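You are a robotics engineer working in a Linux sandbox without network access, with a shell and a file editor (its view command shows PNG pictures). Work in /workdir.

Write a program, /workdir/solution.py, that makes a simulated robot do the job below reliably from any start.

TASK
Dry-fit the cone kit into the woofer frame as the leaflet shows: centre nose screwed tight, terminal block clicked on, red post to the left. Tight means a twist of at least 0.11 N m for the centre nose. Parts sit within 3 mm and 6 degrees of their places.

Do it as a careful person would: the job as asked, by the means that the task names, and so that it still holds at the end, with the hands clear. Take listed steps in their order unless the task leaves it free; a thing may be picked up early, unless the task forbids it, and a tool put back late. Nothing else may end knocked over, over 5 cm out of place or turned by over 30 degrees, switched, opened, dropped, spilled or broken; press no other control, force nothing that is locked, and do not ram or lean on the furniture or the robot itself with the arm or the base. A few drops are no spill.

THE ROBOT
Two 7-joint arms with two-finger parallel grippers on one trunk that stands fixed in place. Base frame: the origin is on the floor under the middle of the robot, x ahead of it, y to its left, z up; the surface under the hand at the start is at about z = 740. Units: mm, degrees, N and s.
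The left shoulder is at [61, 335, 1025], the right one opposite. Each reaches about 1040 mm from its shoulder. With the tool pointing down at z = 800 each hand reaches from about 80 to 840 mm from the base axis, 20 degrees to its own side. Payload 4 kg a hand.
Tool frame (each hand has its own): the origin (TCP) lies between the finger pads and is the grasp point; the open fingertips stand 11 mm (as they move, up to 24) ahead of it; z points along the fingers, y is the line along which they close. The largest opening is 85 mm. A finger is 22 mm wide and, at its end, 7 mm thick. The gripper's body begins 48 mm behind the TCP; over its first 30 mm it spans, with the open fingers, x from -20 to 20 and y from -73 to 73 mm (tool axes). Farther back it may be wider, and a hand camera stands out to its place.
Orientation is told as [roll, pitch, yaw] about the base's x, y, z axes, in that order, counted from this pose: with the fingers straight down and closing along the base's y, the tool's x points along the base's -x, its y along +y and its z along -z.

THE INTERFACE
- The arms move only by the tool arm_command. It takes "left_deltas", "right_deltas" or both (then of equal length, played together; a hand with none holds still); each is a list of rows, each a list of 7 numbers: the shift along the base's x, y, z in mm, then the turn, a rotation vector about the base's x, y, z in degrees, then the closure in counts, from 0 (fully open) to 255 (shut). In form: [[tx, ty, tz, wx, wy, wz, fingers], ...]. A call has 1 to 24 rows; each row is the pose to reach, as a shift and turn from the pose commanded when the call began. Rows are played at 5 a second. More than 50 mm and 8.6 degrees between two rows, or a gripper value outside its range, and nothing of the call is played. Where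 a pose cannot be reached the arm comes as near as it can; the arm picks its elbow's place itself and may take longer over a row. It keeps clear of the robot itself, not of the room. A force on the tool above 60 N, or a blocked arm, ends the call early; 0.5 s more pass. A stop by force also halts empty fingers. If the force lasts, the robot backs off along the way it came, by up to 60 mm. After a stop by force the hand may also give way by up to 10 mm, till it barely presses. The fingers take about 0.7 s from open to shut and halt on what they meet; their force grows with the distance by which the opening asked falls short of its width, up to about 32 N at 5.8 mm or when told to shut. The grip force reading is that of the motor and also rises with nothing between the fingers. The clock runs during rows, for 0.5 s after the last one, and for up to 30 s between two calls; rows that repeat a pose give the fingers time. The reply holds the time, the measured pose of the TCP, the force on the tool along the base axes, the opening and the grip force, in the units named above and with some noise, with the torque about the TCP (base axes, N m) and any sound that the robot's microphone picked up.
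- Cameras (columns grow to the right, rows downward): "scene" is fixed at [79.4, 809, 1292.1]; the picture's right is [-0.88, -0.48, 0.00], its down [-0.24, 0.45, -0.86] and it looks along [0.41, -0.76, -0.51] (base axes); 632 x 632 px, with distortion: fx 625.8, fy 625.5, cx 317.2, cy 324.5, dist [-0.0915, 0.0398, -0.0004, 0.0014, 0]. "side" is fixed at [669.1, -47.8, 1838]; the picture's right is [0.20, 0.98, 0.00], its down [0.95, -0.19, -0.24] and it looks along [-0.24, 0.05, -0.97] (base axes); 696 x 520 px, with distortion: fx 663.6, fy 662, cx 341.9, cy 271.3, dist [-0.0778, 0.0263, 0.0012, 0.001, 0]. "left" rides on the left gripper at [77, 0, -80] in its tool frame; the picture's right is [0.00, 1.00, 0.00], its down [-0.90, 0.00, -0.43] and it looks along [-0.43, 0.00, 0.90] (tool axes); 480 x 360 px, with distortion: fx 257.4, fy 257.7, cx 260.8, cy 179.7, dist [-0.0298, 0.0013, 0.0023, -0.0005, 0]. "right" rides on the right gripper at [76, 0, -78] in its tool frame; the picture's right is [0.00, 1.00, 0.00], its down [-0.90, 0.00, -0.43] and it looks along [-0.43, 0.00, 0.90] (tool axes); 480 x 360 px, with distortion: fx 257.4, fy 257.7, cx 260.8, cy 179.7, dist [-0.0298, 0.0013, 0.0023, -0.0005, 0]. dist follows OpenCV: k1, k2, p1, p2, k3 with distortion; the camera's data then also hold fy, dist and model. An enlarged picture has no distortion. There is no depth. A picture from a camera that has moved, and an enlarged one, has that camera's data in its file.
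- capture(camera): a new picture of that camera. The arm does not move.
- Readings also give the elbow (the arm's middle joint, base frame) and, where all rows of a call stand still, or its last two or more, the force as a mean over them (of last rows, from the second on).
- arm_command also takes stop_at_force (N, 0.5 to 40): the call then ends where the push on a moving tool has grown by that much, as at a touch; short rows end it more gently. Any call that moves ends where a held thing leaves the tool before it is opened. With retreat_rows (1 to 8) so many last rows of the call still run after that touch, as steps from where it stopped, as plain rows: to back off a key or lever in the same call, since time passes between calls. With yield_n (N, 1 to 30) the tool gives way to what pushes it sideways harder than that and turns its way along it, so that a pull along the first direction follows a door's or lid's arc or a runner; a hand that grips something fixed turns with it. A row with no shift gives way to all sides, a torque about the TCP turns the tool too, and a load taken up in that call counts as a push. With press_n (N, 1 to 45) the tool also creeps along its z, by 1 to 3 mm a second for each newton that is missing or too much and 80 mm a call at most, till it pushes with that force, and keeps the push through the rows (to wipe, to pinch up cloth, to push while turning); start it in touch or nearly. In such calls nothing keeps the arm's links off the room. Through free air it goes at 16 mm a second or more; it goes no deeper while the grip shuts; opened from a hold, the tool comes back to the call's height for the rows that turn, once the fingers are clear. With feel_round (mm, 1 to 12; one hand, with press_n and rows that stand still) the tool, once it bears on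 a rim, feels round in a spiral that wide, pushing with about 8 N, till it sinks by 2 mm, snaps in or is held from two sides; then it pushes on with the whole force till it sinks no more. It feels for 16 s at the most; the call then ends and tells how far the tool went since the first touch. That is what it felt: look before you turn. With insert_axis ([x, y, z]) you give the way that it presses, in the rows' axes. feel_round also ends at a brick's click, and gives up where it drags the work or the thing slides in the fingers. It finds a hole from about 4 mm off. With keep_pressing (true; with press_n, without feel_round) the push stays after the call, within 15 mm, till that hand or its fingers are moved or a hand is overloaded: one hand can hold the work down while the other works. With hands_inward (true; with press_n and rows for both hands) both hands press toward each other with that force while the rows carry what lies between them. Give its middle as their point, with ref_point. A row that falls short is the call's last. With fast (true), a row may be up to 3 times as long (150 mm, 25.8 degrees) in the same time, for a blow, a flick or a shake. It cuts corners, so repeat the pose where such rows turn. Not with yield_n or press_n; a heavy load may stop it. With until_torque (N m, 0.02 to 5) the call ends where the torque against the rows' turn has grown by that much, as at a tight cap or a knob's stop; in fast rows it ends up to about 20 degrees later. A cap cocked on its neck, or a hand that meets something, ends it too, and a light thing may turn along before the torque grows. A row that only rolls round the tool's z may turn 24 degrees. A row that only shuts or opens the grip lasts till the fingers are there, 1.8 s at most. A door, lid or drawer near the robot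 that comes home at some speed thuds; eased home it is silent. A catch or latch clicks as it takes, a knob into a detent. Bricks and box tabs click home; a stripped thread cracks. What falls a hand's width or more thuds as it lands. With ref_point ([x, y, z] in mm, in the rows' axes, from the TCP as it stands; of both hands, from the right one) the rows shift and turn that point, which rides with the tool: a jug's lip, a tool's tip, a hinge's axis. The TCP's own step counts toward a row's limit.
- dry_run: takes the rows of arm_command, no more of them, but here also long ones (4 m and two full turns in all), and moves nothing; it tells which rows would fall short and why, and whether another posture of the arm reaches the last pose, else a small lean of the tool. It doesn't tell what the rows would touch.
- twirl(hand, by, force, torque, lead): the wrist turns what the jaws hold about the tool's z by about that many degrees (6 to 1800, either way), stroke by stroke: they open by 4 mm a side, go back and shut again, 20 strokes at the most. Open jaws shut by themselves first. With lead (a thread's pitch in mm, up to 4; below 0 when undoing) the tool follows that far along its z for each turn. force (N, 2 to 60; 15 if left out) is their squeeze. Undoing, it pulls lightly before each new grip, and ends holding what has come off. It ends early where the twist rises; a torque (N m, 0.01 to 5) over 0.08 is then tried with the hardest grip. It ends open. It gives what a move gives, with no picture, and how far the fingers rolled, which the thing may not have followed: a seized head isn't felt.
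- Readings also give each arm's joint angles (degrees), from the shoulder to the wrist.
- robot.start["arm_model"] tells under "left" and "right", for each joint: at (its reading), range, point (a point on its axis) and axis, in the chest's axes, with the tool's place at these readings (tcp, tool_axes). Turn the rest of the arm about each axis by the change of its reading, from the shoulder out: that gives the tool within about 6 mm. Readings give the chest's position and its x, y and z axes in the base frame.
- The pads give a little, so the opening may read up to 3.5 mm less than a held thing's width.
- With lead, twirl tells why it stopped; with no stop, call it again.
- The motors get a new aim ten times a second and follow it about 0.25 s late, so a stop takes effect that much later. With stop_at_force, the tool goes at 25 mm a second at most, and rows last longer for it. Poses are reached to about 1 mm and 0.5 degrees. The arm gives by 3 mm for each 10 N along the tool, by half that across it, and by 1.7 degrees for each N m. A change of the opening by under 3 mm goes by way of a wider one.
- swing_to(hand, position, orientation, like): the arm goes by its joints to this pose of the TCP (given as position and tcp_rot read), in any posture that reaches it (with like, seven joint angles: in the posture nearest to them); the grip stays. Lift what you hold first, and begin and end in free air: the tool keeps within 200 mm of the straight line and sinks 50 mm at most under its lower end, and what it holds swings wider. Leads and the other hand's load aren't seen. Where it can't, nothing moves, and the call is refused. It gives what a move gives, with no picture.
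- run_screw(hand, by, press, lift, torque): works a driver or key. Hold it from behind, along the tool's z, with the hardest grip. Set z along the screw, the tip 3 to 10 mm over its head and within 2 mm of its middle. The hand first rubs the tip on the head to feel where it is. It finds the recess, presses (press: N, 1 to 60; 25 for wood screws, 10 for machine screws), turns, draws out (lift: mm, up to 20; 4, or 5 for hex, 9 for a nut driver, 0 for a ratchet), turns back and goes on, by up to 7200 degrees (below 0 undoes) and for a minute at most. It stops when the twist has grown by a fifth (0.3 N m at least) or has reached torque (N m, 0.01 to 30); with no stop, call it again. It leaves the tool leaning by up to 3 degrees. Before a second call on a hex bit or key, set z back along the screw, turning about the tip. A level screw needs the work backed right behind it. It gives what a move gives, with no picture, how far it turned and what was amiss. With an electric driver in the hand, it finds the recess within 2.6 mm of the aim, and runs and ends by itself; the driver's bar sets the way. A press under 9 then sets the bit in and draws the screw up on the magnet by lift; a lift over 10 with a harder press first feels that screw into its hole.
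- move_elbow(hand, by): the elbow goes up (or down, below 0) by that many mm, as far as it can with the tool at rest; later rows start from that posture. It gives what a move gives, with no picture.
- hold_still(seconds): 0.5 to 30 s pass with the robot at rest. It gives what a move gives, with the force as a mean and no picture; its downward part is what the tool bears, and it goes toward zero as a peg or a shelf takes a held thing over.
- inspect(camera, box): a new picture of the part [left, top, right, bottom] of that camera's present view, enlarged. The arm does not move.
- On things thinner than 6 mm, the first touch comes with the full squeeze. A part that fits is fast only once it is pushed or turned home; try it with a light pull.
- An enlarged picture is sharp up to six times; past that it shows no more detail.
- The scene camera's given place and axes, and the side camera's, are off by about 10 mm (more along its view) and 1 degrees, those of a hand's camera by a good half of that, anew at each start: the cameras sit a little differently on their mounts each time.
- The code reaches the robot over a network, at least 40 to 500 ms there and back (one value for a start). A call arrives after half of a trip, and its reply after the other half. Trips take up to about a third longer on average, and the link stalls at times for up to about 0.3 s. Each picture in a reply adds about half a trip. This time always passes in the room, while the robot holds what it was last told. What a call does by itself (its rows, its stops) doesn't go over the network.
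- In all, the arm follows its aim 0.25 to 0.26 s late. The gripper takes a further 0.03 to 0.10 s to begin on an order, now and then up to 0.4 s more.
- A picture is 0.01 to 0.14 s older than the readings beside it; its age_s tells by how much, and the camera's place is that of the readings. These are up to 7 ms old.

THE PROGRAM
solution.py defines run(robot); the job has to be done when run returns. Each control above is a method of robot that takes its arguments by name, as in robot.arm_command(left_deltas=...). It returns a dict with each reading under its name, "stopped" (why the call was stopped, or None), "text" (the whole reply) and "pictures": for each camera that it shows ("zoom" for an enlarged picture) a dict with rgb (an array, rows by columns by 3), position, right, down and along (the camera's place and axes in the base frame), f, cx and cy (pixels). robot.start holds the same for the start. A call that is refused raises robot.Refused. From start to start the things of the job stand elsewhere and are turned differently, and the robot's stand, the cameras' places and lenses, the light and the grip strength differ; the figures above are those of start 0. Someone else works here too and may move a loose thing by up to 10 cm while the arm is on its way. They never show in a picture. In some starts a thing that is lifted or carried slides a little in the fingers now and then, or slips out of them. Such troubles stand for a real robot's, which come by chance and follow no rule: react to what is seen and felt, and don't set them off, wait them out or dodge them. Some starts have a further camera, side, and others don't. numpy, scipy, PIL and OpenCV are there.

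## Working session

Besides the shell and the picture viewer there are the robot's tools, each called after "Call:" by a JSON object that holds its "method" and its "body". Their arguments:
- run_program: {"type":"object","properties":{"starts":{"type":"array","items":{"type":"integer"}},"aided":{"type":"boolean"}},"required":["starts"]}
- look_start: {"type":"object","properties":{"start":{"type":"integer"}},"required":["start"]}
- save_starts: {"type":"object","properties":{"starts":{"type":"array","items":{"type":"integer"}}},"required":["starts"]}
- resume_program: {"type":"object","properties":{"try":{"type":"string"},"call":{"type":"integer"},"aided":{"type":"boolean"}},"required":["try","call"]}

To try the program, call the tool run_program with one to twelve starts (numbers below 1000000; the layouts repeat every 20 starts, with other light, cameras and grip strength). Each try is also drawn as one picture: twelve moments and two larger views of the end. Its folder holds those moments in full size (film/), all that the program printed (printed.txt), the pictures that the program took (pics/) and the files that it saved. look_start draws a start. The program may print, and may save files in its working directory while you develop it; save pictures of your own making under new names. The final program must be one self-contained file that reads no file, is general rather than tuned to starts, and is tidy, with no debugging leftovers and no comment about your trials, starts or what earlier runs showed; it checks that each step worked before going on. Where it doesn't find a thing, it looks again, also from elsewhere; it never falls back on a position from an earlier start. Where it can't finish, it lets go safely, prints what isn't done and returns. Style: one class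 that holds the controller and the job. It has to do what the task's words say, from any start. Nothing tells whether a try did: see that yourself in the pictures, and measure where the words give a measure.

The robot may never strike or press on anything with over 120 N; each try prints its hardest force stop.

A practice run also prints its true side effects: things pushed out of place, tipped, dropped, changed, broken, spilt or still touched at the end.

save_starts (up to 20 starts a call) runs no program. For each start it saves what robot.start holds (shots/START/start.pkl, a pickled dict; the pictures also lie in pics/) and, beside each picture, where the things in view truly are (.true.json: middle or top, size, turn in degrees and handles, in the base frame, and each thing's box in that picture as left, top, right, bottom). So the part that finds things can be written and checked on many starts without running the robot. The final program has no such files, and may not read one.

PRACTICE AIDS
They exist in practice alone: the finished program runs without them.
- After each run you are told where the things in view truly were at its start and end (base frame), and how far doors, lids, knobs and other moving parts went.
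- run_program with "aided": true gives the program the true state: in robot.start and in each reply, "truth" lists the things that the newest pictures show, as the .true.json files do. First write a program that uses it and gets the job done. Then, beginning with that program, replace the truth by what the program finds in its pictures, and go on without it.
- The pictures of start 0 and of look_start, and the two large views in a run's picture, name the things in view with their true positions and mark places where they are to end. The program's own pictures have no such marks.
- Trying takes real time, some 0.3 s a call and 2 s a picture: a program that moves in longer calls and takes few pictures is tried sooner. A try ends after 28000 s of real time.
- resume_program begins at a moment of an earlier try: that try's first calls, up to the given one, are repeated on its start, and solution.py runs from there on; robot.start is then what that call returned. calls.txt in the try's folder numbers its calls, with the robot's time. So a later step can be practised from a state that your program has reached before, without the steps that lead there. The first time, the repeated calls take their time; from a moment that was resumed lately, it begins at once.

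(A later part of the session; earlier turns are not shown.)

Call:
{"method": "run_program", "body": {"starts": [0,1,2,3,4,5,6,7], "aided": true}}

```text
start 0: the program ran to its end; ended at 489 s after 223 calls; force stops 0; side effects: none; picture: runs/015_start0/film.png
truly, at the start (base frame, mm): voice coil middle [595.0, -3.0, 769.0], turned 69.0 degrees; spider ring middle [417.0, 442.0, 746.0], turned -2.0 degrees; woofer cone middle [387.0, 259.0, 755.0], turned -1.0 degrees; treble cone middle [548.0, -85.0, 750.0], turned 114.0 degrees; gasket arc middle [414.0, -143.0, 745.0], turned -142.0 degrees; gasket arc middle [470.0, -402.0, 745.0], turned 118.0 degrees; gasket arc middle [543.0, -230.0, 745.0], turned 81.0 degrees; gasket arc middle [359.0, -275.0, 745.0], turned 64.0 degrees; centre nose middle [660.0, -270.0, 760.0], turned 178.0 degrees; terminal block middle [642.0, -324.0, 750.0], turned -57.0 degrees; woofer frame middle [466.0, 60.0, 782.0], turned -90.0 degrees; leaflet middle [799.0, 97.0, 873.0], turned -95.0 degrees
truly, at the end (base frame, mm): voice coil middle [480.0, 60.0, 781.0], turned 68.0 degrees; spider ring middle [480.0, 59.0, 782.0], turned -3.0 degrees; woofer cone middle [481.0, 60.0, 803.0], turned -2.0 degrees; treble cone middle [480.0, 61.0, 814.0], turned 111.0 degrees; gasket arc middle [541.0, 59.0, 820.0], turned -91.0 degrees; gasket arc middle [419.0, 61.0, 820.0], turned 88.0 degrees; gasket arc middle [478.0, -2.0, 820.0], turned 179.0 degrees; gasket arc middle [359.0, -275.0, 745.0], turned 64.0 degrees; centre nose middle [480.0, 60.0, 833.0], turned -177.0 degrees; terminal block middle [642.0, -324.0, 750.0], turned -57.0 degrees; bezel ring middle [360.0, 620.0, 755.0], turned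 -90.0 degrees; round grille middle [460.0, 620.0, 744.0], turned -90.0 degrees; torn driver middle [560.0, 620.0, 754.0], turned -90.0 degrees; woofer frame middle [466.0, 60.0, 782.0], turned -91.0 degrees
d over 49.4 q0.65 [0.1 0.1 0. ] free q0.93 [ 1.6  0.3 -2.3 -0.4  0.6 -0. ] 
   frame q1.00 [-0.1  0.1] yaw -105 
   lower 62.2 49.4 
   check q0.94 [0.4 1.9 2.6] tilt 0.5 yaw -0.0 frame q0.94 [0.2 0.2] 0.0 
   => True 200.5 [('treble', 480, 61, 814, 113, 0)] [-416.  142.]
centre nose right t 205.9 yaw -105 room 31 look q0.78 [ 0.7 -1.3] 
   hand table 22.6 q0.81 [-0.6 -0.2  0. ] free q0.93 [-0.  -0.2 -1.  -0.7  1.2 -0. ] 
   hand over 22.6 q0.83 [-0.  0.  0.] free q1.00 [ 1.   0.2 -1.6  0.3  2.1 -0. ] 
   frame q0.88 [0.1 0.2] yaw -105 
   lower 77.8 22.6 
   twirl 268.4 720.0 [ 4.798e+02  5.980e+01  8.563e+02 -2.854e+02 -1.000e-01  2.000e-01] 76.5 None
   twirl 326.1 720.0 [ 4.802e+02  6.060e+01  8.555e+02 -2.857e+02 -1.000e-01  6.000e-01] 75.7 None
   twirl 391.3 684.0 [ 4.800e+02  6.060e+01  8.536e+02 -2.172e+02  1.000e-01  1.000e+00] 73.8 the twist at the wrist rose to the torque asked for
   tighten -1.3 [0.01, -0.02, 0.0] [0.7, 1.3, 0.5] 22.8 75.1 True 
   check q0.67 [ 0.4 -0.2 -1.1] tilt 2.2 yaw 0.0 frame q0.85 [-0.2 -0.3] -1.0 
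   => True 402.4 [('centre', 480, 60, 833, -177, 0)] [-416.  142.]
gasket arc right t 408.3 yaw -242 room 112 look q0.98 [-0.   1.5] 
   hand table 13.4 q0.93 [-0.4  1.3 -0.6] free q0.98 [-0.1  1.5 -0.6 -1.5  0.7 -0.5] 
   hand over 13.4 q0.74 [ 0.5  1.  -0.5] free q0.95 [ 1.2  1.2 -2.1 -0.3  1.7 -0.1] 
   frame q0.77 [0.3 0.5] yaw -271 
   lower 74.0 13.4 
   check q0.85 [1.1 0.1 1.4] tilt 7.9 yaw -0.2 frame q0.77 [-0.3  0. ] -1.0 
   => True 428.3 [('gasket', 418, 61, 820, 89, 0)] [-416.  142.]
gasket arc right t 433.7 yaw -278 room 88 look q0.95 [0.4 1.3] 
   hand table 13.1 q0.81 [-0.   1.2  0.9] free q0.86 [ 0.2  1.   0.  -0.8  1.   1.4] 
   hand over 13.1 q0.91 [-1.1  1.9  0.7] free q0.95 [-0.8  2.1 -0.7 -1.7  0.6  0.7] 
   frame q0.92 [-0.2  0.7] yaw -181 
   lower 74.9 13.1 
   check q0.95 [ 1.  -0.8  0.6] tilt 3.4 yaw -0.2 frame q0.64 [0.1 0.3] -0.9 
   => True 452.8 [('gasket', 419, 61, 820, 88, 0), ('gasket', 478, -2, 820, 179, 0)] [-416.  142.]
gasket arc right t 457.3 yaw -142 room 68 look q0.88 [ 0.3 -0.2] 
   hand table 13.0 q0.88 [ 0.1  1.  -1.2] free q0.85 [-0.1  1.   0.9 -0.3  0.5 -1.3] 
   hand over 13.0 q0.82 [-0.   0.4 -1.6] free q0.95 [ 0.6  0.7 -0.9 -1.6  1.6 -1.2] 
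   frame q0.65 [-0.5 -0.9] yaw -91 
   lower 75.5 13.0 
   wide frame [478.5  59.4 739.7] 0.5342465753424658
   wide frame [478.4  59.2 739.7] 0.541095890410959
Stopped: the frame was lost from sight. Not done: gasket arc, terminal block.

start 1: the program ran to its end; ended at 571 s after 231 calls; force stops 0; side effects: none; picture: runs/015_start1/film.png
truly, at the start (base frame, mm): voice coil middle [317.0, 32.0, 769.0], turned -172.0 degrees; spider ring middle [316.0, 366.0, 746.0], turned -149.0 degrees; woofer cone middle [546.0, 275.0, 755.0], turned -111.0 degrees; treble cone middle [577.0, -84.0, 750.0], turned -76.0 degrees; gasket arc middle [436.0, -374.0, 745.0], turned 78.0 degrees; gasket arc middle [365.0, -259.0, 745.0], turned -159.0 degrees; gasket arc middle [544.0, -337.0, 745.0], turned -86.0 degrees; gasket arc middle [484.0, -95.0, 745.0], turned -129.0 degrees; centre nose middle [684.0, -200.0, 760.0], turned -164.0 degrees; terminal block middle [712.0, -281.0, 750.0], turned -27.0 degrees; woofer frame middle [466.0, 60.0, 782.0], turned -90.0 degrees; leaflet middle [761.0, 116.0, 873.0], turned -92.0 degrees
truly, at the end (base frame, mm): voice coil middle [478.0, 57.0, 781.0], turned 179.0 degrees; spider ring middle [478.0, 56.0, 782.0], turned -158.0 degrees; woofer cone middle [477.0, 58.0, 803.0], turned -110.0 degrees; treble cone middle [477.0, 58.0, 814.0], turned -74.0 degrees; gasket arc middle [418.0, 64.0, 820.0], turned 85.0 degrees; gasket arc middle [465.0, -3.0, 824.0], turned 170.0 degrees; gasket arc middle [538.0, 47.0, 820.0], turned -99.0 degrees; gasket arc middle [486.0, 117.0, 820.0], turned -9.0 degrees; centre nose middle [478.0, 56.0, 833.0], turned -165.0 degrees; terminal block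 middle [712.0, -281.0, 750.0], turned -27.0 degrees; bezel ring middle [360.0, 620.0, 755.0], turned -90.0 degrees; round grille middle [460.0, 620.0, 744.0], turned -90.0 degrees; woofer frame middle [465.0, 58.0, 782.0], turned -98.0 degrees
0.1 720.0 [ 4.793e+02  5.960e+01  8.550e+02 -2.698e+02  0.000e+00 -4.000e-01] 74.9 None
   twirl 385.3 683.0 [ 4.788e+02  6.050e+01  8.549e+02 -2.036e+02 -9.000e-01  4.000e-01] 74.8 the twist at the wrist rose to the torque asked for
   tighten -0.8 [-0.01, 0.0, -0.03] [-0.2, -1.0, 0.7] 22.9 76.3 True 
   check q0.85 [ 1.3 -0.4  0.8] tilt 2.7 yaw 0.0 frame q0.87 [ 0.3 -0.5] -1.0 
   => True 395.6 [('centre', 480, 60, 833, -159, 0)] [-420.  141.]
gasket arc right t 401.5 yaw -282 room 75 look q0.94 [-0.3  1.6] 
   hand table 13.0 q0.88 [ 0.2  0.4 -0.6] free q0.90 [ 0.3  0.4 -0.4 -0.7  0.1 -0.5] 
   hand over 13.0 q0.74 [0.3 0.  0.7] free q0.74 [ 0.4 -0.  -0.6 -0.2  0.5  1.1] 
   frame q0.83 [0.  0.3] yaw -271 
   lower 79.2 ('feel', [-2.4, 0.6, -3.4], ' it sank and bears again, or is held fro') 75.3 13.0 
   check q0.44 [ 0.1 -1.6 -1.2] tilt 5.8 yaw -0.8 frame q0.94 [-2.6 -2.5] -5.9 
   => True 429.6 [('gasket', 418, 57, 820, 92, 0)] [-420.  141.]
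gasket arc right t 435.3 yaw -266 room 111 look q0.95 [-0.3  0.7] 
   hand table 13.4 q0.98 [-0.1 -1.2  1.2] free q0.98 [-0.2 -1.1 -0.1 -0.4 -0.3  1.1] 
   hand over 13.4 q0.91 [-0.1 -1.   0.9] free q0.95 [ 0.3 -1.  -1.2 -0.4  0.4  0.3] 
   frame q0.76 [-1.4  0.1] yaw -276 
   lower 74.9 13.4 
   check q0.84 [1.6 0.  0.1] tilt 5.0 yaw -0.2 frame q0.72 [0.2 0.3] -5.9 
   => True 454.9 [('gasket', 418, 57, 820, 92, 0), ('gasket', 540, 51, 820, -96, 0)] [-420.  141.]
gasket arc right t 461.4 yaw -159 room 126 look q0.89 [0.6 0.8] 
   hand table 13.2 q0.89 [0.2 0.7 1.2] free q0.90 [ 0.7  0.3 -1.9  2.3 -0.3  2. ] 
   hand over 13.2 q0.70 [0.1 0.4 0.3] free q0.98 [-2.5  0.4 -0.6 -0.   1.7  3.2] 
   frame q0.80 [0.5 0.3] yaw -186 
   lower 78.8 ('feel', [1.2, 2.7, -0.1], '') 78.5 ('feel', [-3.7, -2.0, -0.2], '') 78.4 ('feel', [-1.3, -0.7, -0.1], '') 78.1 13.2 
   check q0.68 [-3.8 -0.6  5.6] tilt 8.1 yaw 2.1 frame q0.77 [ 0.4 -1. ] -7.9 
   => False 531.4 [('gasket', 418, 64, 820, 85, 0), ('gasket', 464, -2, 824, 170, 14), ('gasket', 538, 47, 820, -99, 0)] [-420.  141.]
gasket arc right t 536.4 yaw -129 room 29 look q0.97 [0.5 1.2] 
   hand table 13.3 q0.93 [0.  1.7 1.8] free q0.98 [ 0.5  1.4 -1.6  1.6 -0.1  2.4] 
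   hand over 13.3 q0.66 [-2.1  1.5  1.4] free q0.88 [-1.2  1.6 -1.7 -0.7  1.3  2.2] 
   frame q0.62 [ 0.3 -0.2] yaw -9 
   lower 75.1 13.3 
   wide frame [478.7  57.9 740.2] 0.4657534246575342
   wide frame [479.   57.9 740.2] 0.4657534246575342
Stopped: the frame was lost from sight. Not done: terminal block.

start 2: the program ran to its end; ended at 619 s after 241 calls; force stops 0; side effects: none; picture: runs/015_start2/film.png
truly, at the start (base frame, mm): voice coil middle [402.0, 173.0, 769.0], turned 53.0 degrees; spider ring middle [420.0, 269.0, 746.0], turned -99.0 degrees; woofer cone middle [613.0, 302.0, 755.0], turned -43.0 degrees; treble cone middle [549.0, -131.0, 750.0], turned -160.0 degrees; gasket arc middle [418.0, -334.0, 745.0], turned 95.0 degrees; gasket arc middle [672.0, -322.0, 745.0], turned -169.0 degrees; gasket arc middle [415.0, 19.0, 745.0], turned 83.0 degrees; gasket arc middle [465.0, -185.0, 745.0], turned -76.0 degrees; centre nose middle [731.0, -136.0, 760.0], turned -140.0 degrees; terminal block middle [677.0, -113.0, 750.0], turned 132.0 degrees; woofer frame middle [566.0, 60.0, 782.0], turned -90.0 degrees; leaflet middle [834.0, 122.0, 873.0], turned -92.0 degrees
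truly, at the end (base frame, mm): voice coil middle [574.0, 52.0, 781.0], turned 38.0 degrees; spider ring middle [573.0, 51.0, 782.0], turned -112.0 degrees; woofer cone middle [573.0, 53.0, 803.0], turned -50.0 degrees; treble cone middle [574.0, 53.0, 814.0], turned -171.0 degrees; gasket arc middle [559.0, -3.0, 825.0], turned 167.0 degrees; gasket arc middle [632.0, 38.0, 820.0], turned -104.0 degrees; gasket arc middle [513.0, 58.0, 820.0], turned 87.0 degrees; gasket arc middle [586.0, 113.0, 820.0], turned -13.0 degrees; centre nose middle [573.0, 51.0, 833.0], turned -148.0 degrees; terminal block middle [677.0, -113.0, 750.0], turned 132.0 degrees; bezel ring middle [460.0, 620.0, 755.0], turned -90.0 degrees; round grille middle [560.0, 620.0, 744.0], turned -90.0 degrees; torn driver middle [660.0, 620.0, 754.0], turned -90.0 degrees; driver middle [540.0, 720.0, 754.0], turned -90.0 degrees
or
   tighten -2.1 [-0.02, 0.0, -0.04] [0.2, -0.9, 0.7] 22.5 76.1 True 
   check q0.78 [ 2.6 -0.2 -0.2] tilt 6.8 yaw 0.0 frame q0.93 [0.1 1.6] -0.4 
   => True 391.8 [('centre', 580, 61, 833, -134, 0)] [-438.  142.]
gasket arc right t 397.1 yaw -97 room 18 look q0.94 [0.3 1. ] 
   hand table 13.1 q0.88 [-0.1 -0.9 -1.9] free q0.92 [-0.2 -0.5  0.2 -2.  -0.1 -2.2] 
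   hand over 13.1 q0.93 [ 0.4 -0.6 -1.7] free q0.98 [ 0.9 -0.5 -0.3 -1.   1.9 -2.1] 
   frame q0.82 [ 0.6 -0.9] yaw -90 
   lower 77.2 ('feel', [1.1, -1.4, 0.0], '') 77.0 ('feel', [-3.2, -8.7, -0.1], '') 77.0 ('feel', [-0.7, -1.8, -0.2], '') 77.0 13.1 
   wide frame [573.5  52.4 738.4] 0.9041095890410958
   check q0.36 [-0.5  1.  -1.4] tilt 2.1 yaw 1.3 frame q0.87 [ 0.4 -0.8] -13.3 
   => False 468.4 [('gasket', 516, 49, 820, 91, 0)] [-438.  142.]
gasket arc right t 473.7 yaw -85 room 89 look q0.97 [-0.2  0.2] 
   hand table 13.3 q0.86 [-0.  -0.9  1.3] free q0.84 [-0.1 -1.   0.   1.  -0.3  1.5] 
   hand over 13.3 q0.61 [-2.   0.1  0.4] free q0.88 [-1.1 -0.1 -2.   2.2  1.1 -0.2] 
   frame q0.76 [ 0.4 -0.4] yaw -14 
   OFF right 486.7 [ 0.1  0.6  2.8 -0.2  0.   0.1]
   lower 83.4 ('feel', [2.8, 0.9, -0.5], '') 82.3 ('feel', [1.0, 1.9, -0.4], '') 81.9 ('feel', [-1.9, 0.5, -0.1], '') 81.8 13.0 
   check q0.50 [-2.3  0.5 -0.4] tilt 2.5 yaw 2.6 frame q0.90 [-0.1  0.3] -14.4 
   => False 543.6 [('gasket', 559, -5, 825, 166, 16), ('gasket', 514, 55, 820, 88, 0)] [-438.  142.]
gasket arc right t 552.0 yaw -169 room 154 look q0.90 [-1.4  1.2] 
   hand table 13.3 q0.95 [-0.2 -0.6  1. ] free q0.97 [-0.2 -0.6 -0.7  0.3 -1.2  1. ] 
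   hand over 13.3 q0.95 [1.1 0.1 0.8] free q0.97 [ 1.4  0.4 -0.3 -2.5  0.9  0.6] 
   frame q0.59 [-0.8 -0.4] yaw -105 
   lower 75.3 13.3 
   check q0.91 [ 1.6 -1.2 -1.1] tilt 2.4 yaw -0.7 frame q0.62 [-0.5 -0.4] -13.7 
   => True 571.1 [('gasket', 559, -5, 825, 166, 15), ('gasket', 634, 35, 820, -105, 0), ('gasket', 514, 55, 820, 88, 0)] [-438.  142.]
gasket arc right t 575.6 yaw -76 room 102 look q0.97 [-0.2 -0.7] 
   hand table 13.3 q0.88 [-0.1  0.7 -0.4] free q0.84 [ 0.1  0.6 -0.7  1.1 -0.2 -0.1] 
   hand over 13.3 q0.71 [-0.8  1.  -0.4] free q0.93 [-0.2  1.5 -1.1 -2.1  1.2 -0.3] 
   frame q0.44 [-0.1 -0.4] yaw -14 
   lower 78.2 ('feel', [-0.4, 1.5, -3.0], ' it sank and bears again, or is held fro') 74.9 13.3 
   wide frame [571.9  52.6 738.4] 0.4863013698630137
   wide frame [572.   52.8 738.4] 0.4931506849315068
Stopped: the frame was lost from sight. Not done: terminal block.

start 3: the program ran to its end; ended at 558 s after 246 calls; force stops 0; side effects: none; picture: runs/015_start3/film.png
truly, at the start (base frame, mm): voice coil middle [343.0, 94.0, 769.0], turned -148.0 degrees; spider ring middle [571.0, 370.0, 746.0], turned -31.0 degrees; woofer cone middle [487.0, 207.0, 755.0], turned -17.0 degrees; treble cone middle [528.0, -120.0, 750.0], turned -11.0 degrees; gasket arc middle [414.0, -196.0, 745.0], turned 140.0 degrees; gasket arc middle [378.0, -293.0, 745.0], turned 178.0 degrees; gasket arc middle [667.0, -111.0, 745.0], turned -122.0 degrees; gasket arc middle [622.0, -339.0, 745.0], turned -56.0 degrees; centre nose middle [595.0, -238.0, 760.0], turned -89.0 degrees; terminal block middle [780.0, -258.0, 750.0], turned -82.0 degrees; woofer frame middle [516.0, 10.0, 782.0], turned -90.0 degrees; leaflet middle [848.0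, 35.0, 873.0], turned -86.0 degrees
truly, at the end (base frame, mm): voice coil middle [529.0, 7.0, 781.0], turned -129.0 degrees; spider ring middle [529.0, 6.0, 782.0], turned -29.0 degrees; woofer cone middle [528.0, 7.0, 803.0], turned -22.0 degrees; treble cone middle [528.0, 7.0, 814.0], turned -21.0 degrees; gasket arc middle [467.0, 12.0, 820.0], turned 87.0 degrees; gasket arc middle [520.0, -54.0, 820.0], turned 175.0 degrees; gasket arc middle [590.0, -1.0, 820.0], turned -96.0 degrees; gasket arc middle [534.0, 67.0, 820.0], turned -5.0 degrees; centre nose middle [528.0, 6.0, 833.0], turned -86.0 degrees; terminal block middle [432.0, 15.0, 822.0], turned -95.0 degrees; bezel ring middle [410.0, 570.0, 755.0], turned -90.0 degrees; round grille middle [510.0, 570.0, 744.0], turned -90.0 degrees; torn driver middle [610.0, 570.0, 754.0], turned -90.0 degrees
ight t 408.4 yaw -182 room 62 look q0.87 [-0.5  0.6] 
   hand table 13.2 q0.95 [0.1 0.9 0.3] free q0.93 [ 0.3  0.9 -0.9  0.2 -0.5  0.3] 
   hand over 13.2 q0.93 [-0.   1.   0.3] free q1.00 [ 0.5  1.1 -1.4 -0.6  0.9  0.8] 
   frame q0.72 [-0.2  0.2] yaw -180 
   lower 74.9 13.2 
   check q0.95 [-0.7  3.1  0.5] tilt 4.7 yaw 1.1 frame q0.66 [-0.8 -1.7] -1.2 
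   => True 427.8 [('gasket', 532, -51, 820, 180, 0)] [-421.  154.]
gasket arc right t 432.6 yaw -220 room 109 look q0.93 [-0.5  1.2] 
   hand table 13.2 q0.93 [-0.5  0.7 -0. ] free q0.93 [-0.5  0.6 -0.8  1.3 -0.9  0.1] 
   hand over 13.2 q1.00 [-0.6  0.1 -0.4] free q1.00 [-0.3  0.1 -0.3 -0.1  1.4 -0. ] 
   frame q0.55 [1.  2.2] yaw -271 
   lower 78.3 ('feel', [-2.5, 1.7, -4.3], '') 74.2 13.2 
   check q0.71 [ 0.2 -0.2 -0.3] tilt 4.5 yaw 2.0 frame q0.73 [-3.3 -4.4] -5.2 
   => True 468.2 [('gasket', 467, 11, 820, 87, 0), ('gasket', 520, -55, 820, 175, 0)] [-421.  154.]
gasket arc right t 473.1 yaw -302 room 55 look q0.95 [-0.8  1.4] 
   hand table 12.9 q0.92 [ 0.2 -0.8  0.3] free q0.92 [ 0.2 -0.7 -0.6 -0.7 -0.4  0.2] 
   hand over 12.9 q0.82 [ 0.8 -0.9  0.4] free q0.88 [ 1.3 -0.8  0.9  0.6  3.  -0.2] 
   frame q0.69 [-0.5  1.9] yaw -274 
   lower 75.0 12.9 
   check q0.76 [ 2.   0.2 -0.6] tilt 3.1 yaw 0.1 frame q0.57 [-0.2  0.6] -5.1 
   => True 491.2 [('gasket', 467, 11, 820, 87, 0), ('gasket', 520, -55, 820, 175, 0), ('gasket', 589, 0, 820, -95, 0)] [-421.  154.]
gasket arc right t 496.8 yaw -235 room 115 look q0.90 [-1.  1.] 
   hand table 13.3 q0.93 [ 0.1 -0.8  0. ] free q0.95 [ 0.1 -0.8 -0.4 -0.3 -0.3 -0. ] 
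   hand over 13.3 q0.93 [ 0.5 -0.4  0.1] free q0.93 [ 0.9 -0.6 -0.5  1.   1.   0. ] 
   frame q0.45 [ 0.1 -0.2] yaw -185 
   lower 75.1 13.3 
   check q0.65 [ 0.  -0.3 -2.5] tilt 0.7 yaw -0.2 frame q0.51 [0.8 0.7] -4.3 
   => True 516.1 [('gasket', 467, 11, 820, 88, 0), ('gasket', 520, -55, 820, 175, 0), ('gasket', 589, 0, 820, -95, 0), ('gasket', 533, 67, 820, -5, 0)] [-421.  154.]
terminal block right t 521.6 yaw -173 room 33 look q1.00 [-1.6 -0.5] 
   hand table 32.0 q0.89 [ 0.   0.7 -0.1] free q0.89 [0.1 0.7 0.1 0.1 0.4 0.1] 
   hand over 32.0 q0.86 [ 0.4  0.3 -0.1] free q0.87 [ 0.5  0.3 -0.   0.2  0.2  0. ] 
   frame q0.41 [-0.4  0.3] yaw -184 
   lower 75.4 32.0 
   press 10 71.1 snap
   OFF right 543.6 [ 1.7 -0.3 -3.1  0.   0.1  0. ]
   wide frame [529.8   5.5 740.8] 0.5684931506849316
   wide frame [529.8   6.  740.8] 0.5684931506849316
Stopped: the frame was lost from sight. Not done: .

start 4: the program ran to its end; ended at 176 s after 116 calls; force stops 0; side effects: none; picture: runs/015_start4/film.png
truly, at the start (base frame, mm): voice coil middle [379.0, 235.0, 769.0], turned 60.0 degrees; spider ring middle [277.0, 303.0, 746.0], turned -95.0 degrees; woofer cone middle [515.0, 346.0, 755.0], turned -94.0 degrees; treble cone middle [562.0, 4.0, 750.0], turned -35.0 degrees; gasket arc middle [300.0, -147.0, 745.0], turned 76.0 degrees; gasket arc middle [381.0, -444.0, 745.0], turned -157.0 degrees; gasket arc middle [406.0, -340.0, 745.0], turned 86.0 degrees; gasket arc middle [394.0, -197.0, 745.0], turned -35.0 degrees; centre nose middle [544.0, -210.0, 760.0], turned -97.0 degrees; terminal block middle [591.0, -265.0, 750.0], turned -97.0 degrees; woofer frame middle [416.0, 10.0, 782.0], turned -90.0 degrees; leaflet middle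 [730.0, -62.0, 873.0], turned -89.0 degrees
truly, at the end (base frame, mm): voice coil middle [431.0, 10.0, 781.0], turned 60.0 degrees; spider ring middle [278.0, 303.0, 746.0], turned -95.0 degrees; woofer cone middle [515.0, 346.0, 755.0], turned -94.0 degrees; treble cone middle [562.0, 4.0, 750.0], turned -35.0 degrees; gasket arc middle [300.0, -147.0, 745.0], turned 76.0 degrees; gasket arc middle [381.0, -444.0, 745.0], turned -157.0 degrees; gasket arc middle [406.0, -340.0, 745.0], turned 86.0 degrees; gasket arc middle [394.0, -197.0, 745.0], turned -35.0 degrees; centre nose middle [544.0, -210.0, 760.0], turned -97.0 degrees; terminal block middle [591.0, -265.0, 750.0], turned -97.0 degrees; round grille middle [410.0, 570.0, 744.0], turned -90.0 degrees; bezel ring middle [310.0, 570.0, 755.0], turned -90.0 degrees; torn driver middle [510.0, 570.0, 754.0], turned -90.0 degrees
[('gasket', 383, -453, 1.0), ('gasket', 397, -341, 1.0), ('gasket', 399, -191, 1.0), ('gasket', 291, -147, 1.0), ('woofer', 517, 346, 0.99), ('treble', 563, 5, 0.99), ('voice ', 379, 235, 0.97), ('termin', 591, -266, 0.94), ('centre', 543, -210, 0.83), ('spider', 279, 303, 0.71)] [640. -61.]
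voice coil left t 84.2 yaw 120 room 76 look q0.66 [-0.6 -0.6] 
   hand table 26.4 q0.56 [-0.2 -0.1  0. ] free q0.76 [-1.4 -0.5  0.7  0.4 -0.6 -0. ] 
   hand over 26.4 q0.60 [-0.3 -0.2  0. ] free q0.90 [-2.  -0.6  2.1  0.3 -0.2 -0. ] 
   frame q0.89 [ 0.1 -0.1] yaw 120 
   lower 11.8 26.4 
   check q0.40 [0.3 0.7 5.5] tilt 1.9 yaw 0.0 frame q0.87 [ 0.5 -0.1] 0.1 
   => True 104.9 [('voice ', 431, 10, 781, 60, 0)] [-418.  148.]
spider ring left t 111.4 yaw 120 room 120 look q0.85 [-1.8  0.2] 
   OFF left 114.1 [ 4.4 -0.8  9.1 -0.2 -0.2  0.5]
   hand table 26.2 q0.70 [-0.4  3.3  0. ] free q0.76 [-0.8  3.3  0.1  0.6 -2.7 -0. ] 
   => LOST 118.3 [('spider', 277, 303, 746, -95, 0)] [-418.  148.]
   search spider ring 0 [(array([278., 303.]), 0.81)]
   OFF left 124.6 [ 0.1 -0.9  5.4 -0.2 -0.3  0.4]
spider ring left t 124.6 yaw 120 room 121 look q0.87 [-0.6  0.2] 
   OFF left 127.2 [ 2.6 -0.9 11.7 -0.2 -0.3  0.4]
   hand table 25.4 q0.76 [-0.2  1.4  0. ] free q0.78 [-0.5  1.5  0.1  0.2 -2.5 -0. ] 
   => LOST 131.5 [('spider', 277, 303, 746, -95, 0)] [-418.  148.]
   search spider ring 0 [(array([278., 303.]), 0.85)]
spider ring left t 138.1 yaw 120 room 121 look q0.85 [-0.8  0.1] 
   OFF left 140.8 [ 3.4 -0.4  6.4  0.  -0.7  0.9]
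   hand table 26.0 q0.69 [0.1 1.3 0. ] free q0.75 [-0.3  1.3  0.1  0.4 -2.6 -0. ] 
   => LOST 145.6 [('spider', 278, 303, 746, -95, 0)] [-418.  148.]
   search spider ring 0 [(array([279., 304.]), 0.85)]
spider ring left t 152.1 yaw 120 room 119 look q0.83 [-1.1 -0. ] 
   OFF left 154.9 [ 3.1 -0.8  8.2  0.1 -0.3  0.5]
   hand table 25.3 q0.72 [0.1 1.9 0. ] free q0.79 [-0.3  1.9  0.2  0.3 -2.5 -0. ] 
   => LOST 159.1 [('spider', 278, 303, 746, -95, 0)] [-418.  148.]
   search spider ring 0 [(array([279., 304.]), 0.87)]
spider ring left t 165.8 yaw 120 room 120 look q0.85 [-0.6 -0.3] 
   OFF left 168.5 [ 1.8 -1.   8.8  0.1 -0.2  0.4]
   hand table 26.2 q0.72 [-0.1  0.8  0. ] free q0.76 [-0.5  0.8  0.   0.3 -2.6 -0. ] 
   => LOST 172.8 [('spider', 278, 303, 746, -95, 0)] [-418.  148.]
Stopped: the spider ring could not be fitted. Not done: spider ring, woofer cone, treble cone, centre nose, gasket arc, gasket arc, gasket arc, gasket arc, terminal block.

start 5: the program ran to its end; ended at 491 s after 209 calls; force stops 0; side effects: none; picture: runs/015_start5/film.png
truly, at the start (base frame, mm): voice coil middle [411.0, 412.0, 769.0], turned 47.0 degrees; spider ring middle [295.0, 251.0, 746.0], turned 11.0 degrees; woofer cone middle [454.0, 220.0, 755.0], turned 166.0 degrees; treble cone middle [501.0, -117.0, 750.0], turned -17.0 degrees; gasket arc middle [423.0, -190.0, 745.0], turned 100.0 degrees; gasket arc middle [318.0, -203.0, 745.0], turned -138.0 degrees; gasket arc middle [260.0, -3.0, 745.0], turned -117.0 degrees; gasket arc middle [630.0, -233.0, 745.0], turned 180.0 degrees; centre nose middle [365.0, -313.0, 760.0], turned -88.0 degrees; terminal block middle [511.0, -328.0, 750.0], turned 96.0 degrees; woofer frame middle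 [416.0, 10.0, 782.0], turned -90.0 degrees; leaflet middle [758.0, 25.0, 873.0], turned -91.0 degrees
truly, at the end (base frame, mm): voice coil middle [426.0, 10.0, 781.0], turned 53.0 degrees; spider ring middle [426.0, 10.0, 782.0], turned 2.0 degrees; woofer cone middle [428.0, 10.0, 803.0], turned 161.0 degrees; treble cone middle [427.0, 9.0, 814.0], turned -19.0 degrees; gasket arc middle [368.0, 14.0, 820.0], turned 87.0 degrees; gasket arc middle [487.0, 1.0, 820.0], turned -98.0 degrees; gasket arc middle [260.0, -3.0, 745.0], turned -117.0 degrees; gasket arc middle [419.0, -52.0, 820.0], turned 172.0 degrees; centre nose middle [425.0, 9.0, 833.0], turned -91.0 degrees; terminal block middle [511.0, -328.0, 750.0], turned 96.0 degrees; round grille middle [410.0, 570.0, 744.0], turned -90.0 degrees; bezel ring middle [310.0, 570.0, 755.0], turned -90.0 degrees; torn driver middle [510.0, 570.0, 754.0], turned -90.0 degrees; driver middle [390.0, 670.0, 754.0], turned -90.0 degrees
.8 yaw 0.0 frame q0.91 [-0.5  0.7] -1.5 
   => True 184.3 [('treble', 427, 12, 814, -21, 0)] [-379.  143.]
centre nose right t 189.3 yaw -90 room 76 look q0.89 [1.3 0.7] 
   hand table 22.9 q0.81 [0.1 1.2 0. ] free q0.76 [ 0.5  1.3 -0.8 -0.2  0.4  0. ] 
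   hand over 22.9 q0.89 [-0.1  1.2  0. ] free q0.95 [ 0.3  1.3 -0.6  0.1  0.5 -0. ] 
   frame q0.87 [ 0. -0.] yaw -91 
   lower 78.1 22.9 
   twirl 250.9 720.0 [ 4.297e+02  1.140e+01  8.562e+02 -2.714e+02  0.000e+00  5.000e-01] 76.9 None
   twirl 308.4 720.0 [ 4.299e+02  1.180e+01  8.550e+02 -2.712e+02  2.000e-01  5.000e-01] 75.7 None
   twirl 372.5 686.0 [ 4.300e+02  1.180e+01  8.542e+02 -2.062e+02  4.000e-01  1.000e+00] 74.9 the twist at the wrist rose to the torque asked for
   tighten -2.1 [0.03, -0.01, -0.08] [-1.2, -0.2, 0.4] 22.3 76.4 True 
   check q0.67 [-0.3 -0.9  1.4] tilt 2.7 yaw -0.0 frame q0.81 [0.1 0. ] -2.8 
   => True 384.1 [('centre', 430, 13, 833, -85, 0)] [-379.  143.]
gasket arc right t 389.1 yaw -180 room 34 look q0.91 [ 0.4 -0.8] 
   hand table 13.3 q0.97 [0.2 0.6 0.1] free q0.95 [ 0.   0.6  0.6 -0.7 -0.1 -0.2] 
   hand over 13.3 q0.95 [ 0.1  1.1 -0.1] free q0.98 [ 0.3  1.3 -0.2 -0.8  0.7 -0.1] 
   frame q0.85 [-0.2  0.8] yaw -182 
   lower 74.9 13.3 
   check q0.95 [-1.   2.7  0.4] tilt 3.2 yaw 1.2 frame q0.64 [-1.6 -1.3] -3.8 
   => True 407.0 [('gasket', 427, -49, 820, 177, 0)] [-379.  143.]
gasket arc right t 411.6 yaw -137 room 62 look q0.92 [0.7 0.7] 
   hand table 13.5 q0.93 [-0.1  1.7  0.5] free q0.93 [-0.2  1.7  0.8 -0.3  0.4  0.4] 
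   hand over 12.7 q0.90 [-0.3  1.8  0.7] free q0.98 [ 0.   1.9  0.1 -0.9  1.9  1.1] 
   frame q0.53 [ 1.3 -0.6] yaw -94 
   lower 78.3 ('feel', [-1.6, 0.3, -3.1], ' it sank and bears again, or is held fro') 75.0 13.5 
   check q0.94 [-1.8  1.1 -2.1] tilt 7.7 yaw -0.8 frame q0.61 [ 1.7 -0.4] -4.4 
   => True 438.5 [('gasket', 488, 7, 820, -96, 0), ('gasket', 427, -49, 820, 177, 0)] [-379.  143.]
gasket arc right t 443.2 yaw -80 room 39 look q0.93 [0.8 1.3] 
   hand table 13.0 q0.98 [-0.1  1.1 -0.2] free q0.98 [-0.   1.1 -0.5  0.3 -0.3 -0.2] 
   hand over 13.0 q0.85 [ 0.4  0.6 -0.1] free q0.88 [ 1.   0.8 -1.4  0.4  1.3 -0.7] 
   frame q0.61 [ 0.6 -0. ] yaw -95 
   lower 78.2 ('feel', [-1.6, -0.3, -0.2], '') 74.8 13.0 
   wide frame [426.6  11.  740.9] 0.6506849315068494
   wide frame [426.6   8.4 740.9] 0.5205479452054794
   OFF right 487.4 [ 1.3  0.3 -2.9 -0.2  0.1  0. ]
Stopped: the frame was lost from sight. Not done: gasket arc, terminal block.

start 6: the program ran to its end; ended at 183 s after 117 calls; force stops 0; side effects: none; picture: runs/015_start6/film.png
truly, at the start (base frame, mm): voice coil middle [361.0, 161.0, 769.0], turned -124.0 degrees; spider ring middle [267.0, 259.0, 746.0], turned 145.0 degrees; woofer cone middle [479.0, 317.0, 755.0], turned -149.0 degrees; treble cone middle [496.0, -221.0, 750.0], turned -135.0 degrees; gasket arc middle [309.0, -172.0, 745.0], turned 67.0 degrees; gasket arc middle [236.0, -103.0, 745.0], turned -86.0 degrees; gasket arc middle [444.0, -121.0, 745.0], turned -26.0 degrees; gasket arc middle [328.0, -296.0, 745.0], turned -111.0 degrees; centre nose middle [563.0, -269.0, 760.0], turned 155.0 degrees; terminal block middle [614.0, -260.0, 750.0], turned 38.0 degrees; woofer frame middle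 [416.0, 10.0, 782.0], turned -90.0 degrees
truly, at the end (base frame, mm): voice coil middle [431.0, 11.0, 781.0], turned -124.0 degrees; spider ring middle [267.0, 259.0, 746.0], turned 145.0 degrees; woofer cone middle [479.0, 317.0, 755.0], turned -149.0 degrees; treble cone middle [496.0, -221.0, 750.0], turned -135.0 degrees; gasket arc middle [309.0, -172.0, 745.0], turned 67.0 degrees; gasket arc middle [236.0, -103.0, 745.0], turned -86.0 degrees; gasket arc middle [444.0, -121.0, 745.0], turned -26.0 degrees; gasket arc middle [328.0, -296.0, 745.0], turned -111.0 degrees; centre nose middle [563.0, -269.0, 760.0], turned 155.0 degrees; terminal block middle [614.0, -260.0, 750.0], turned 38.0 degrees; round grille middle [410.0, 570.0, 744.0], turned -90.0 degrees; bezel ring middle [310.0, 570.0, 755.0], turned -90.0 degrees; torn driver middle [510.0, 570.0, 754.0], turned -90.0 degrees
r', 480, 318, 1.0), ('treble', 495, -222, 1.0), ('gasket', 336, -300, 1.0), ('gasket', 447, -114, 1.0), ('termin', 614, -261, 0.99), ('gasket', 300, -170, 0.99), ('spider', 268, 260, 0.97), ('voice ', 361, 163, 0.95), ('gasket', 243, -103, 0.84), ('centre', 565, -272, 0.71)] [670.  39.]
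voice coil left t 83.3 yaw 120 room 56 look q0.77 [ 0.  -1.2] 
   hand table 26.0 q0.68 [-0.2 -1.1  0. ] free q0.91 [-1.4 -1.5  0.8  0.4 -0.5 -0. ] 
   hand over 26.0 q0.68 [ 0.1 -0.7  0. ] free q0.89 [-1.5 -1.2  1.1  0.5 -0.6 -0. ] 
   frame q0.77 [ 0.1 -0.3] yaw 120 
   lower 12.1 26.0 
   check q0.45 [0.5 0.2 8. ] tilt 2.4 yaw 0.0 frame q0.80 [ 0.3 -0.1] 0.1 
   => True 105.5 [('voice ', 431, 11, 781, -124, 0)] [-414.  154.]
spider ring left t 114.2 yaw 120 room 100 look q0.83 [-0.5 -0.4] 
   OFF left 116.9 [ 4.1 -1.8  7.8  0.2 -0.4  0.7]
   hand table 26.1 q0.60 [-0.3  2.5  0. ] free q0.78 [-0.6  2.5 -0.2  0.2 -2.7 -0. ] 
   => LOST 121.7 [('spider', 267, 259, 746, 145, 0)] [-414.  154.]
   OFF left 124.2 [-2.6  0.  -0.1  0.1 -0.2  0.2]
   search spider ring 0 [(array([267., 260.]), 0.97)]
spider ring left t 129.4 yaw 120 room 100 look q0.75 [-0.2 -0.3] 
   OFF left 132.9 [ 3.9 -0.   9.4  0.1 -0.2  0.2]
   hand table 25.4 q0.62 [-0.3  3.1  0. ] free q0.82 [-0.7  3.2 -0.3  0.  -2.8 -0. ] 
   => LOST 137.3 [('spider', 267, 259, 746, 145, 0)] [-414.  154.]
   search spider ring 0 [(array([267., 260.]), 0.95)]
spider ring left t 144.1 yaw 120 room 100 look q0.78 [-0.3 -0.2] 
   OFF left 146.9 [ 3.2 -1.6  7.4  0.1 -0.6  0.4]
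   hand table 26.0 q0.55 [-0.2  2.   0. ] free q0.84 [-0.6  2.  -0.1  0.4 -2.6 -0. ] 
   => LOST 151.3 [('spider', 267, 259, 746, 145, 0)] [-414.  154.]
   search spider ring 0 [(array([267., 260.]), 0.99)]
spider ring left t 158.4 yaw 120 room 100 look q0.80 [ 0.  -0.2] 
   OFF left 161.2 [ 1.3 -1.5  9.3  0.2 -0.8  0.8]
   hand table 25.8 q0.54 [-0.3  0.   0. ] free q0.82 [-0.6  0.  -0.3  0.  -2.7 -0. ] 
   => LOST 165.6 [('spider', 267, 259, 746, 145, 0)] [-414.  154.]
   search spider ring 0 [(array([268., 260.]), 0.99)]
spider ring left t 172.6 yaw 120 room 100 look q0.80 [-0.3 -0.1] 
   OFF left 175.5 [ 2.3 -0.7  8.6  0.2 -0.9  0.7]
   hand table 25.2 q0.62 [0.  1.6 0. ] free q0.81 [-0.4  1.6  0.  -0.  -2.9 -0. ] 
   => LOST 179.9 [('spider', 267, 259, 746, 145, 0)] [-414.  154.]
Stopped: the spider ring could not be fitted. Not done: spider ring, woofer cone, treble cone, centre nose, gasket arc, gasket arc, gasket arc, gasket arc, terminal block.

start 7: the program ran to its end; ended at 635 s after 273 calls; force stops 0; side effects: none; picture: runs/015_start7/film.png
truly, at the start (base frame, mm): voice coil middle [536.0, 89.0, 769.0], turned 59.0 degrees; spider ring middle [399.0, 273.0, 746.0], turned -167.0 degrees; woofer cone middle [561.0, 291.0, 755.0], turned 56.0 degrees; treble cone middle [457.0, -219.0, 750.0], turned -96.0 degrees; gasket arc middle [317.0, -14.0, 745.0], turned -62.0 degrees; gasket arc middle [389.0, -449.0, 745.0], turned -96.0 degrees; gasket arc middle [661.0, -311.0, 745.0], turned -38.0 degrees; gasket arc middle [312.0, -137.0, 745.0], turned -119.0 degrees; centre nose middle [636.0, -179.0, 760.0], turned -34.0 degrees; terminal block middle [443.0, -367.0, 750.0], turned -144.0 degrees; woofer frame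 middle [467.0, -40.0, 782.0], turned -90.0 degrees; leaflet middle [789.0, 46.0, 873.0], turned -93.0 degrees; torn driver middle [560.0, 520.0, 754.0], turned -90.0 degrees
truly, at the end (base frame, mm): voice coil middle [481.0, -41.0, 781.0], turned 49.0 degrees; spider ring middle [480.0, -41.0, 782.0], turned -175.0 degrees; woofer cone middle [481.0, -42.0, 803.0], turned 50.0 degrees; treble cone middle [480.0, -42.0, 814.0], turned -100.0 degrees; gasket arc middle [419.0, -34.0, 820.0], turned 83.0 degrees; gasket arc middle [540.0, -47.0, 820.0], turned -95.0 degrees; gasket arc middle [485.0, 18.0, 820.0], turned -3.0 degrees; gasket arc middle [474.0, -102.0, 820.0], turned 176.0 degrees; centre nose middle [480.0, -41.0, 833.0], turned -36.0 degrees; terminal block middle [385.0, -29.0, 822.0], turned -97.0 degrees; bezel ring middle [360.0, 520.0, 755.0], turned -90.0 degrees; round grille middle [460.0, 520.0, 744.0], turned -90.0 degrees; torn driver middle [560.0, 520.0, 754.0], turned -90.0 degrees; driver middle [440.0, 620.0, 754.0], turned -90.0 degrees
  hand table 13.2 q0.98 [-0.1  1.4 -0.8] free q0.98 [-0.4  1.4  1.4 -1.2  0.8 -1. ] 
   hand over 12.8 q1.00 [-0.2  1.4 -1.2] free q1.00 [ 0.1  1.6  0.1 -0.9  1.5 -1. ] 
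   frame q0.82 [-1.5 -0.8] yaw -93 
   lower 78.2 ('feel', [-2.3, -3.5, 0.2], ' it sank and bears again, or is held fro') 75.1 12.8 
   check q0.62 [-1.3 -1.1  2.1] tilt 2.3 yaw -1.0 frame q0.83 [ 0.4 -0.1] -3.1 
   => True 483.6 [('gasket', 537, -42, 820, -91, 0), ('gasket', 480, 22, 820, 0, 0)] [-488.  146.]
gasket arc right t 488.6 yaw -120 room 27 look q0.97 [ 0.7 -0.5] 
   hand table 13.1 q0.93 [-0.4  1.7 -0.1] free q0.93 [-0.5  1.6  1.2 -0.2  1.  -0.1] 
   hand over 13.1 q0.93 [ 0.9  1.1 -0.2] free q0.98 [ 1.4  1.1 -0.2  0.5  1.8  0.4] 
   frame q0.68 [-0.7  0.8] yaw -183 
   lower 77.3 ('feel', [-2.3, -5.0, -2.3], ' it sank and bears again, or is held fro') 75.0 13.1 
   check q0.96 [ 1.3  0.8 -0.8] tilt 2.0 yaw 1.7 frame q0.75 [ 1.7 -4.2] -6.6 
   => True 519.8 [('gasket', 540, -47, 820, -95, 0), ('gasket', 485, 18, 820, -3, 0), ('gasket', 474, -102, 820, 176, 0)] [-488.  146.]
gasket arc right t 525.5 yaw -198 room 82 look q0.00 [0. 0.] 
   => LOST 528.0 [('gasket', 317, -14, 745, -62, 0), ('gasket', 540, -47, 820, -95, 0), ('gasket', 485, 18, 820, -3, 0), ('gasket', 474, -102, 820, 176, 0)] [-488.  146.]
   search gasket arc 0 []
   search gasket arc 1 []
   search gasket arc 2 [(array([324.,  -9.]), 0.7)]
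gasket arc right t 571.9 yaw -62 room 8 look q0.97 [ 1.3 -2. ] 
   hand table 13.1 q0.93 [-0.2  0.8 -1.3] free q0.90 [-0.6  0.7  2.1 -0.4  1.1 -1.6] 
   hand over 13.1 q0.97 [ 1.1  0.1 -1.5] free q1.00 [ 1.5  0.2 -0.7 -0.2  0.8 -1.1] 
   frame q0.47 [-0.9  0.1] yaw -276 
   lower 75.1 13.1 
   check q0.74 [ 0.9  0.6 -2.1] tilt 5.3 yaw -0.3 frame q0.62 [-0.1 -0.1] -6.6 
   => True 599.0 [('gasket', 419, -34, 820, 83, 0), ('gasket', 540, -47, 820, -95, 0), ('gasket', 485, 18, 820, -3, 0), ('gasket', 474, -102, 820, 176, 0)] [-488.  146.]
terminal block right t 605.0 yaw -234 room 196 look q0.95 [-0.3  0.7] 
   hand table 31.9 q0.86 [ 0.1 -0.1 -0.3] free q0.86 [-0.3 -0.9  0.6  2.3  0.7  1.6] 
   hand over 31.9 q0.85 [ 0.1  0.8 -0. ] free q0.84 [ 0.   0.9  0.3 -0.3  0.5 -0.3] 
   frame q0.57 [-0.3 -0.2] yaw -187 
   lower 75.8 ('feel', [-0.7, -0.5, -0.9], ' it sank and bears again, or is held fro') 71.1 31.9 snap
   check q0.67 [-0.6 -0.2  0.2] tilt 1.1 yaw -0.2 frame q0.62 [0.3 0.1] -6.8 
   => True 629.6 [('termin', 385, -29, 822, -97, 0)] [-488.  146.]
The woofer is dry-fitted.
```

```bash
cd /workdir && ls runs/015_start4/ && ls runs/015_start4/pics | wc -l && grep -n "" runs/015_start4/calls.txt | sed -n 55,75p | cut -c1-420
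```

```text
calls.txt
film
film.png
pics
printed.txt
solution.py
92
55:55 104.9 s arm_command
56:56 105.0 s inspect
57:57 108.1 s arm_command
58:58 111.4 s arm_command
59:59 111.5 s inspect
60:60 112.6 s arm_command
61:61 114.1 s arm_command
62:62 115.2 s arm_command
63:63 115.3 s inspect
64:64 116.6 s arm_command
65:65 118.3 s arm_command
66:66 118.4 s capture
67:67 120.8 s arm_command
68:68 120.9 s inspect
69:69 123.3 s arm_command
70:70 124.6 s arm_command
71:71 124.7 s inspect
72:72 126.5 s arm_command
73:73 127.2 s arm_command
74:74 128.4 s arm_command
75:75 128.5 s inspect
```

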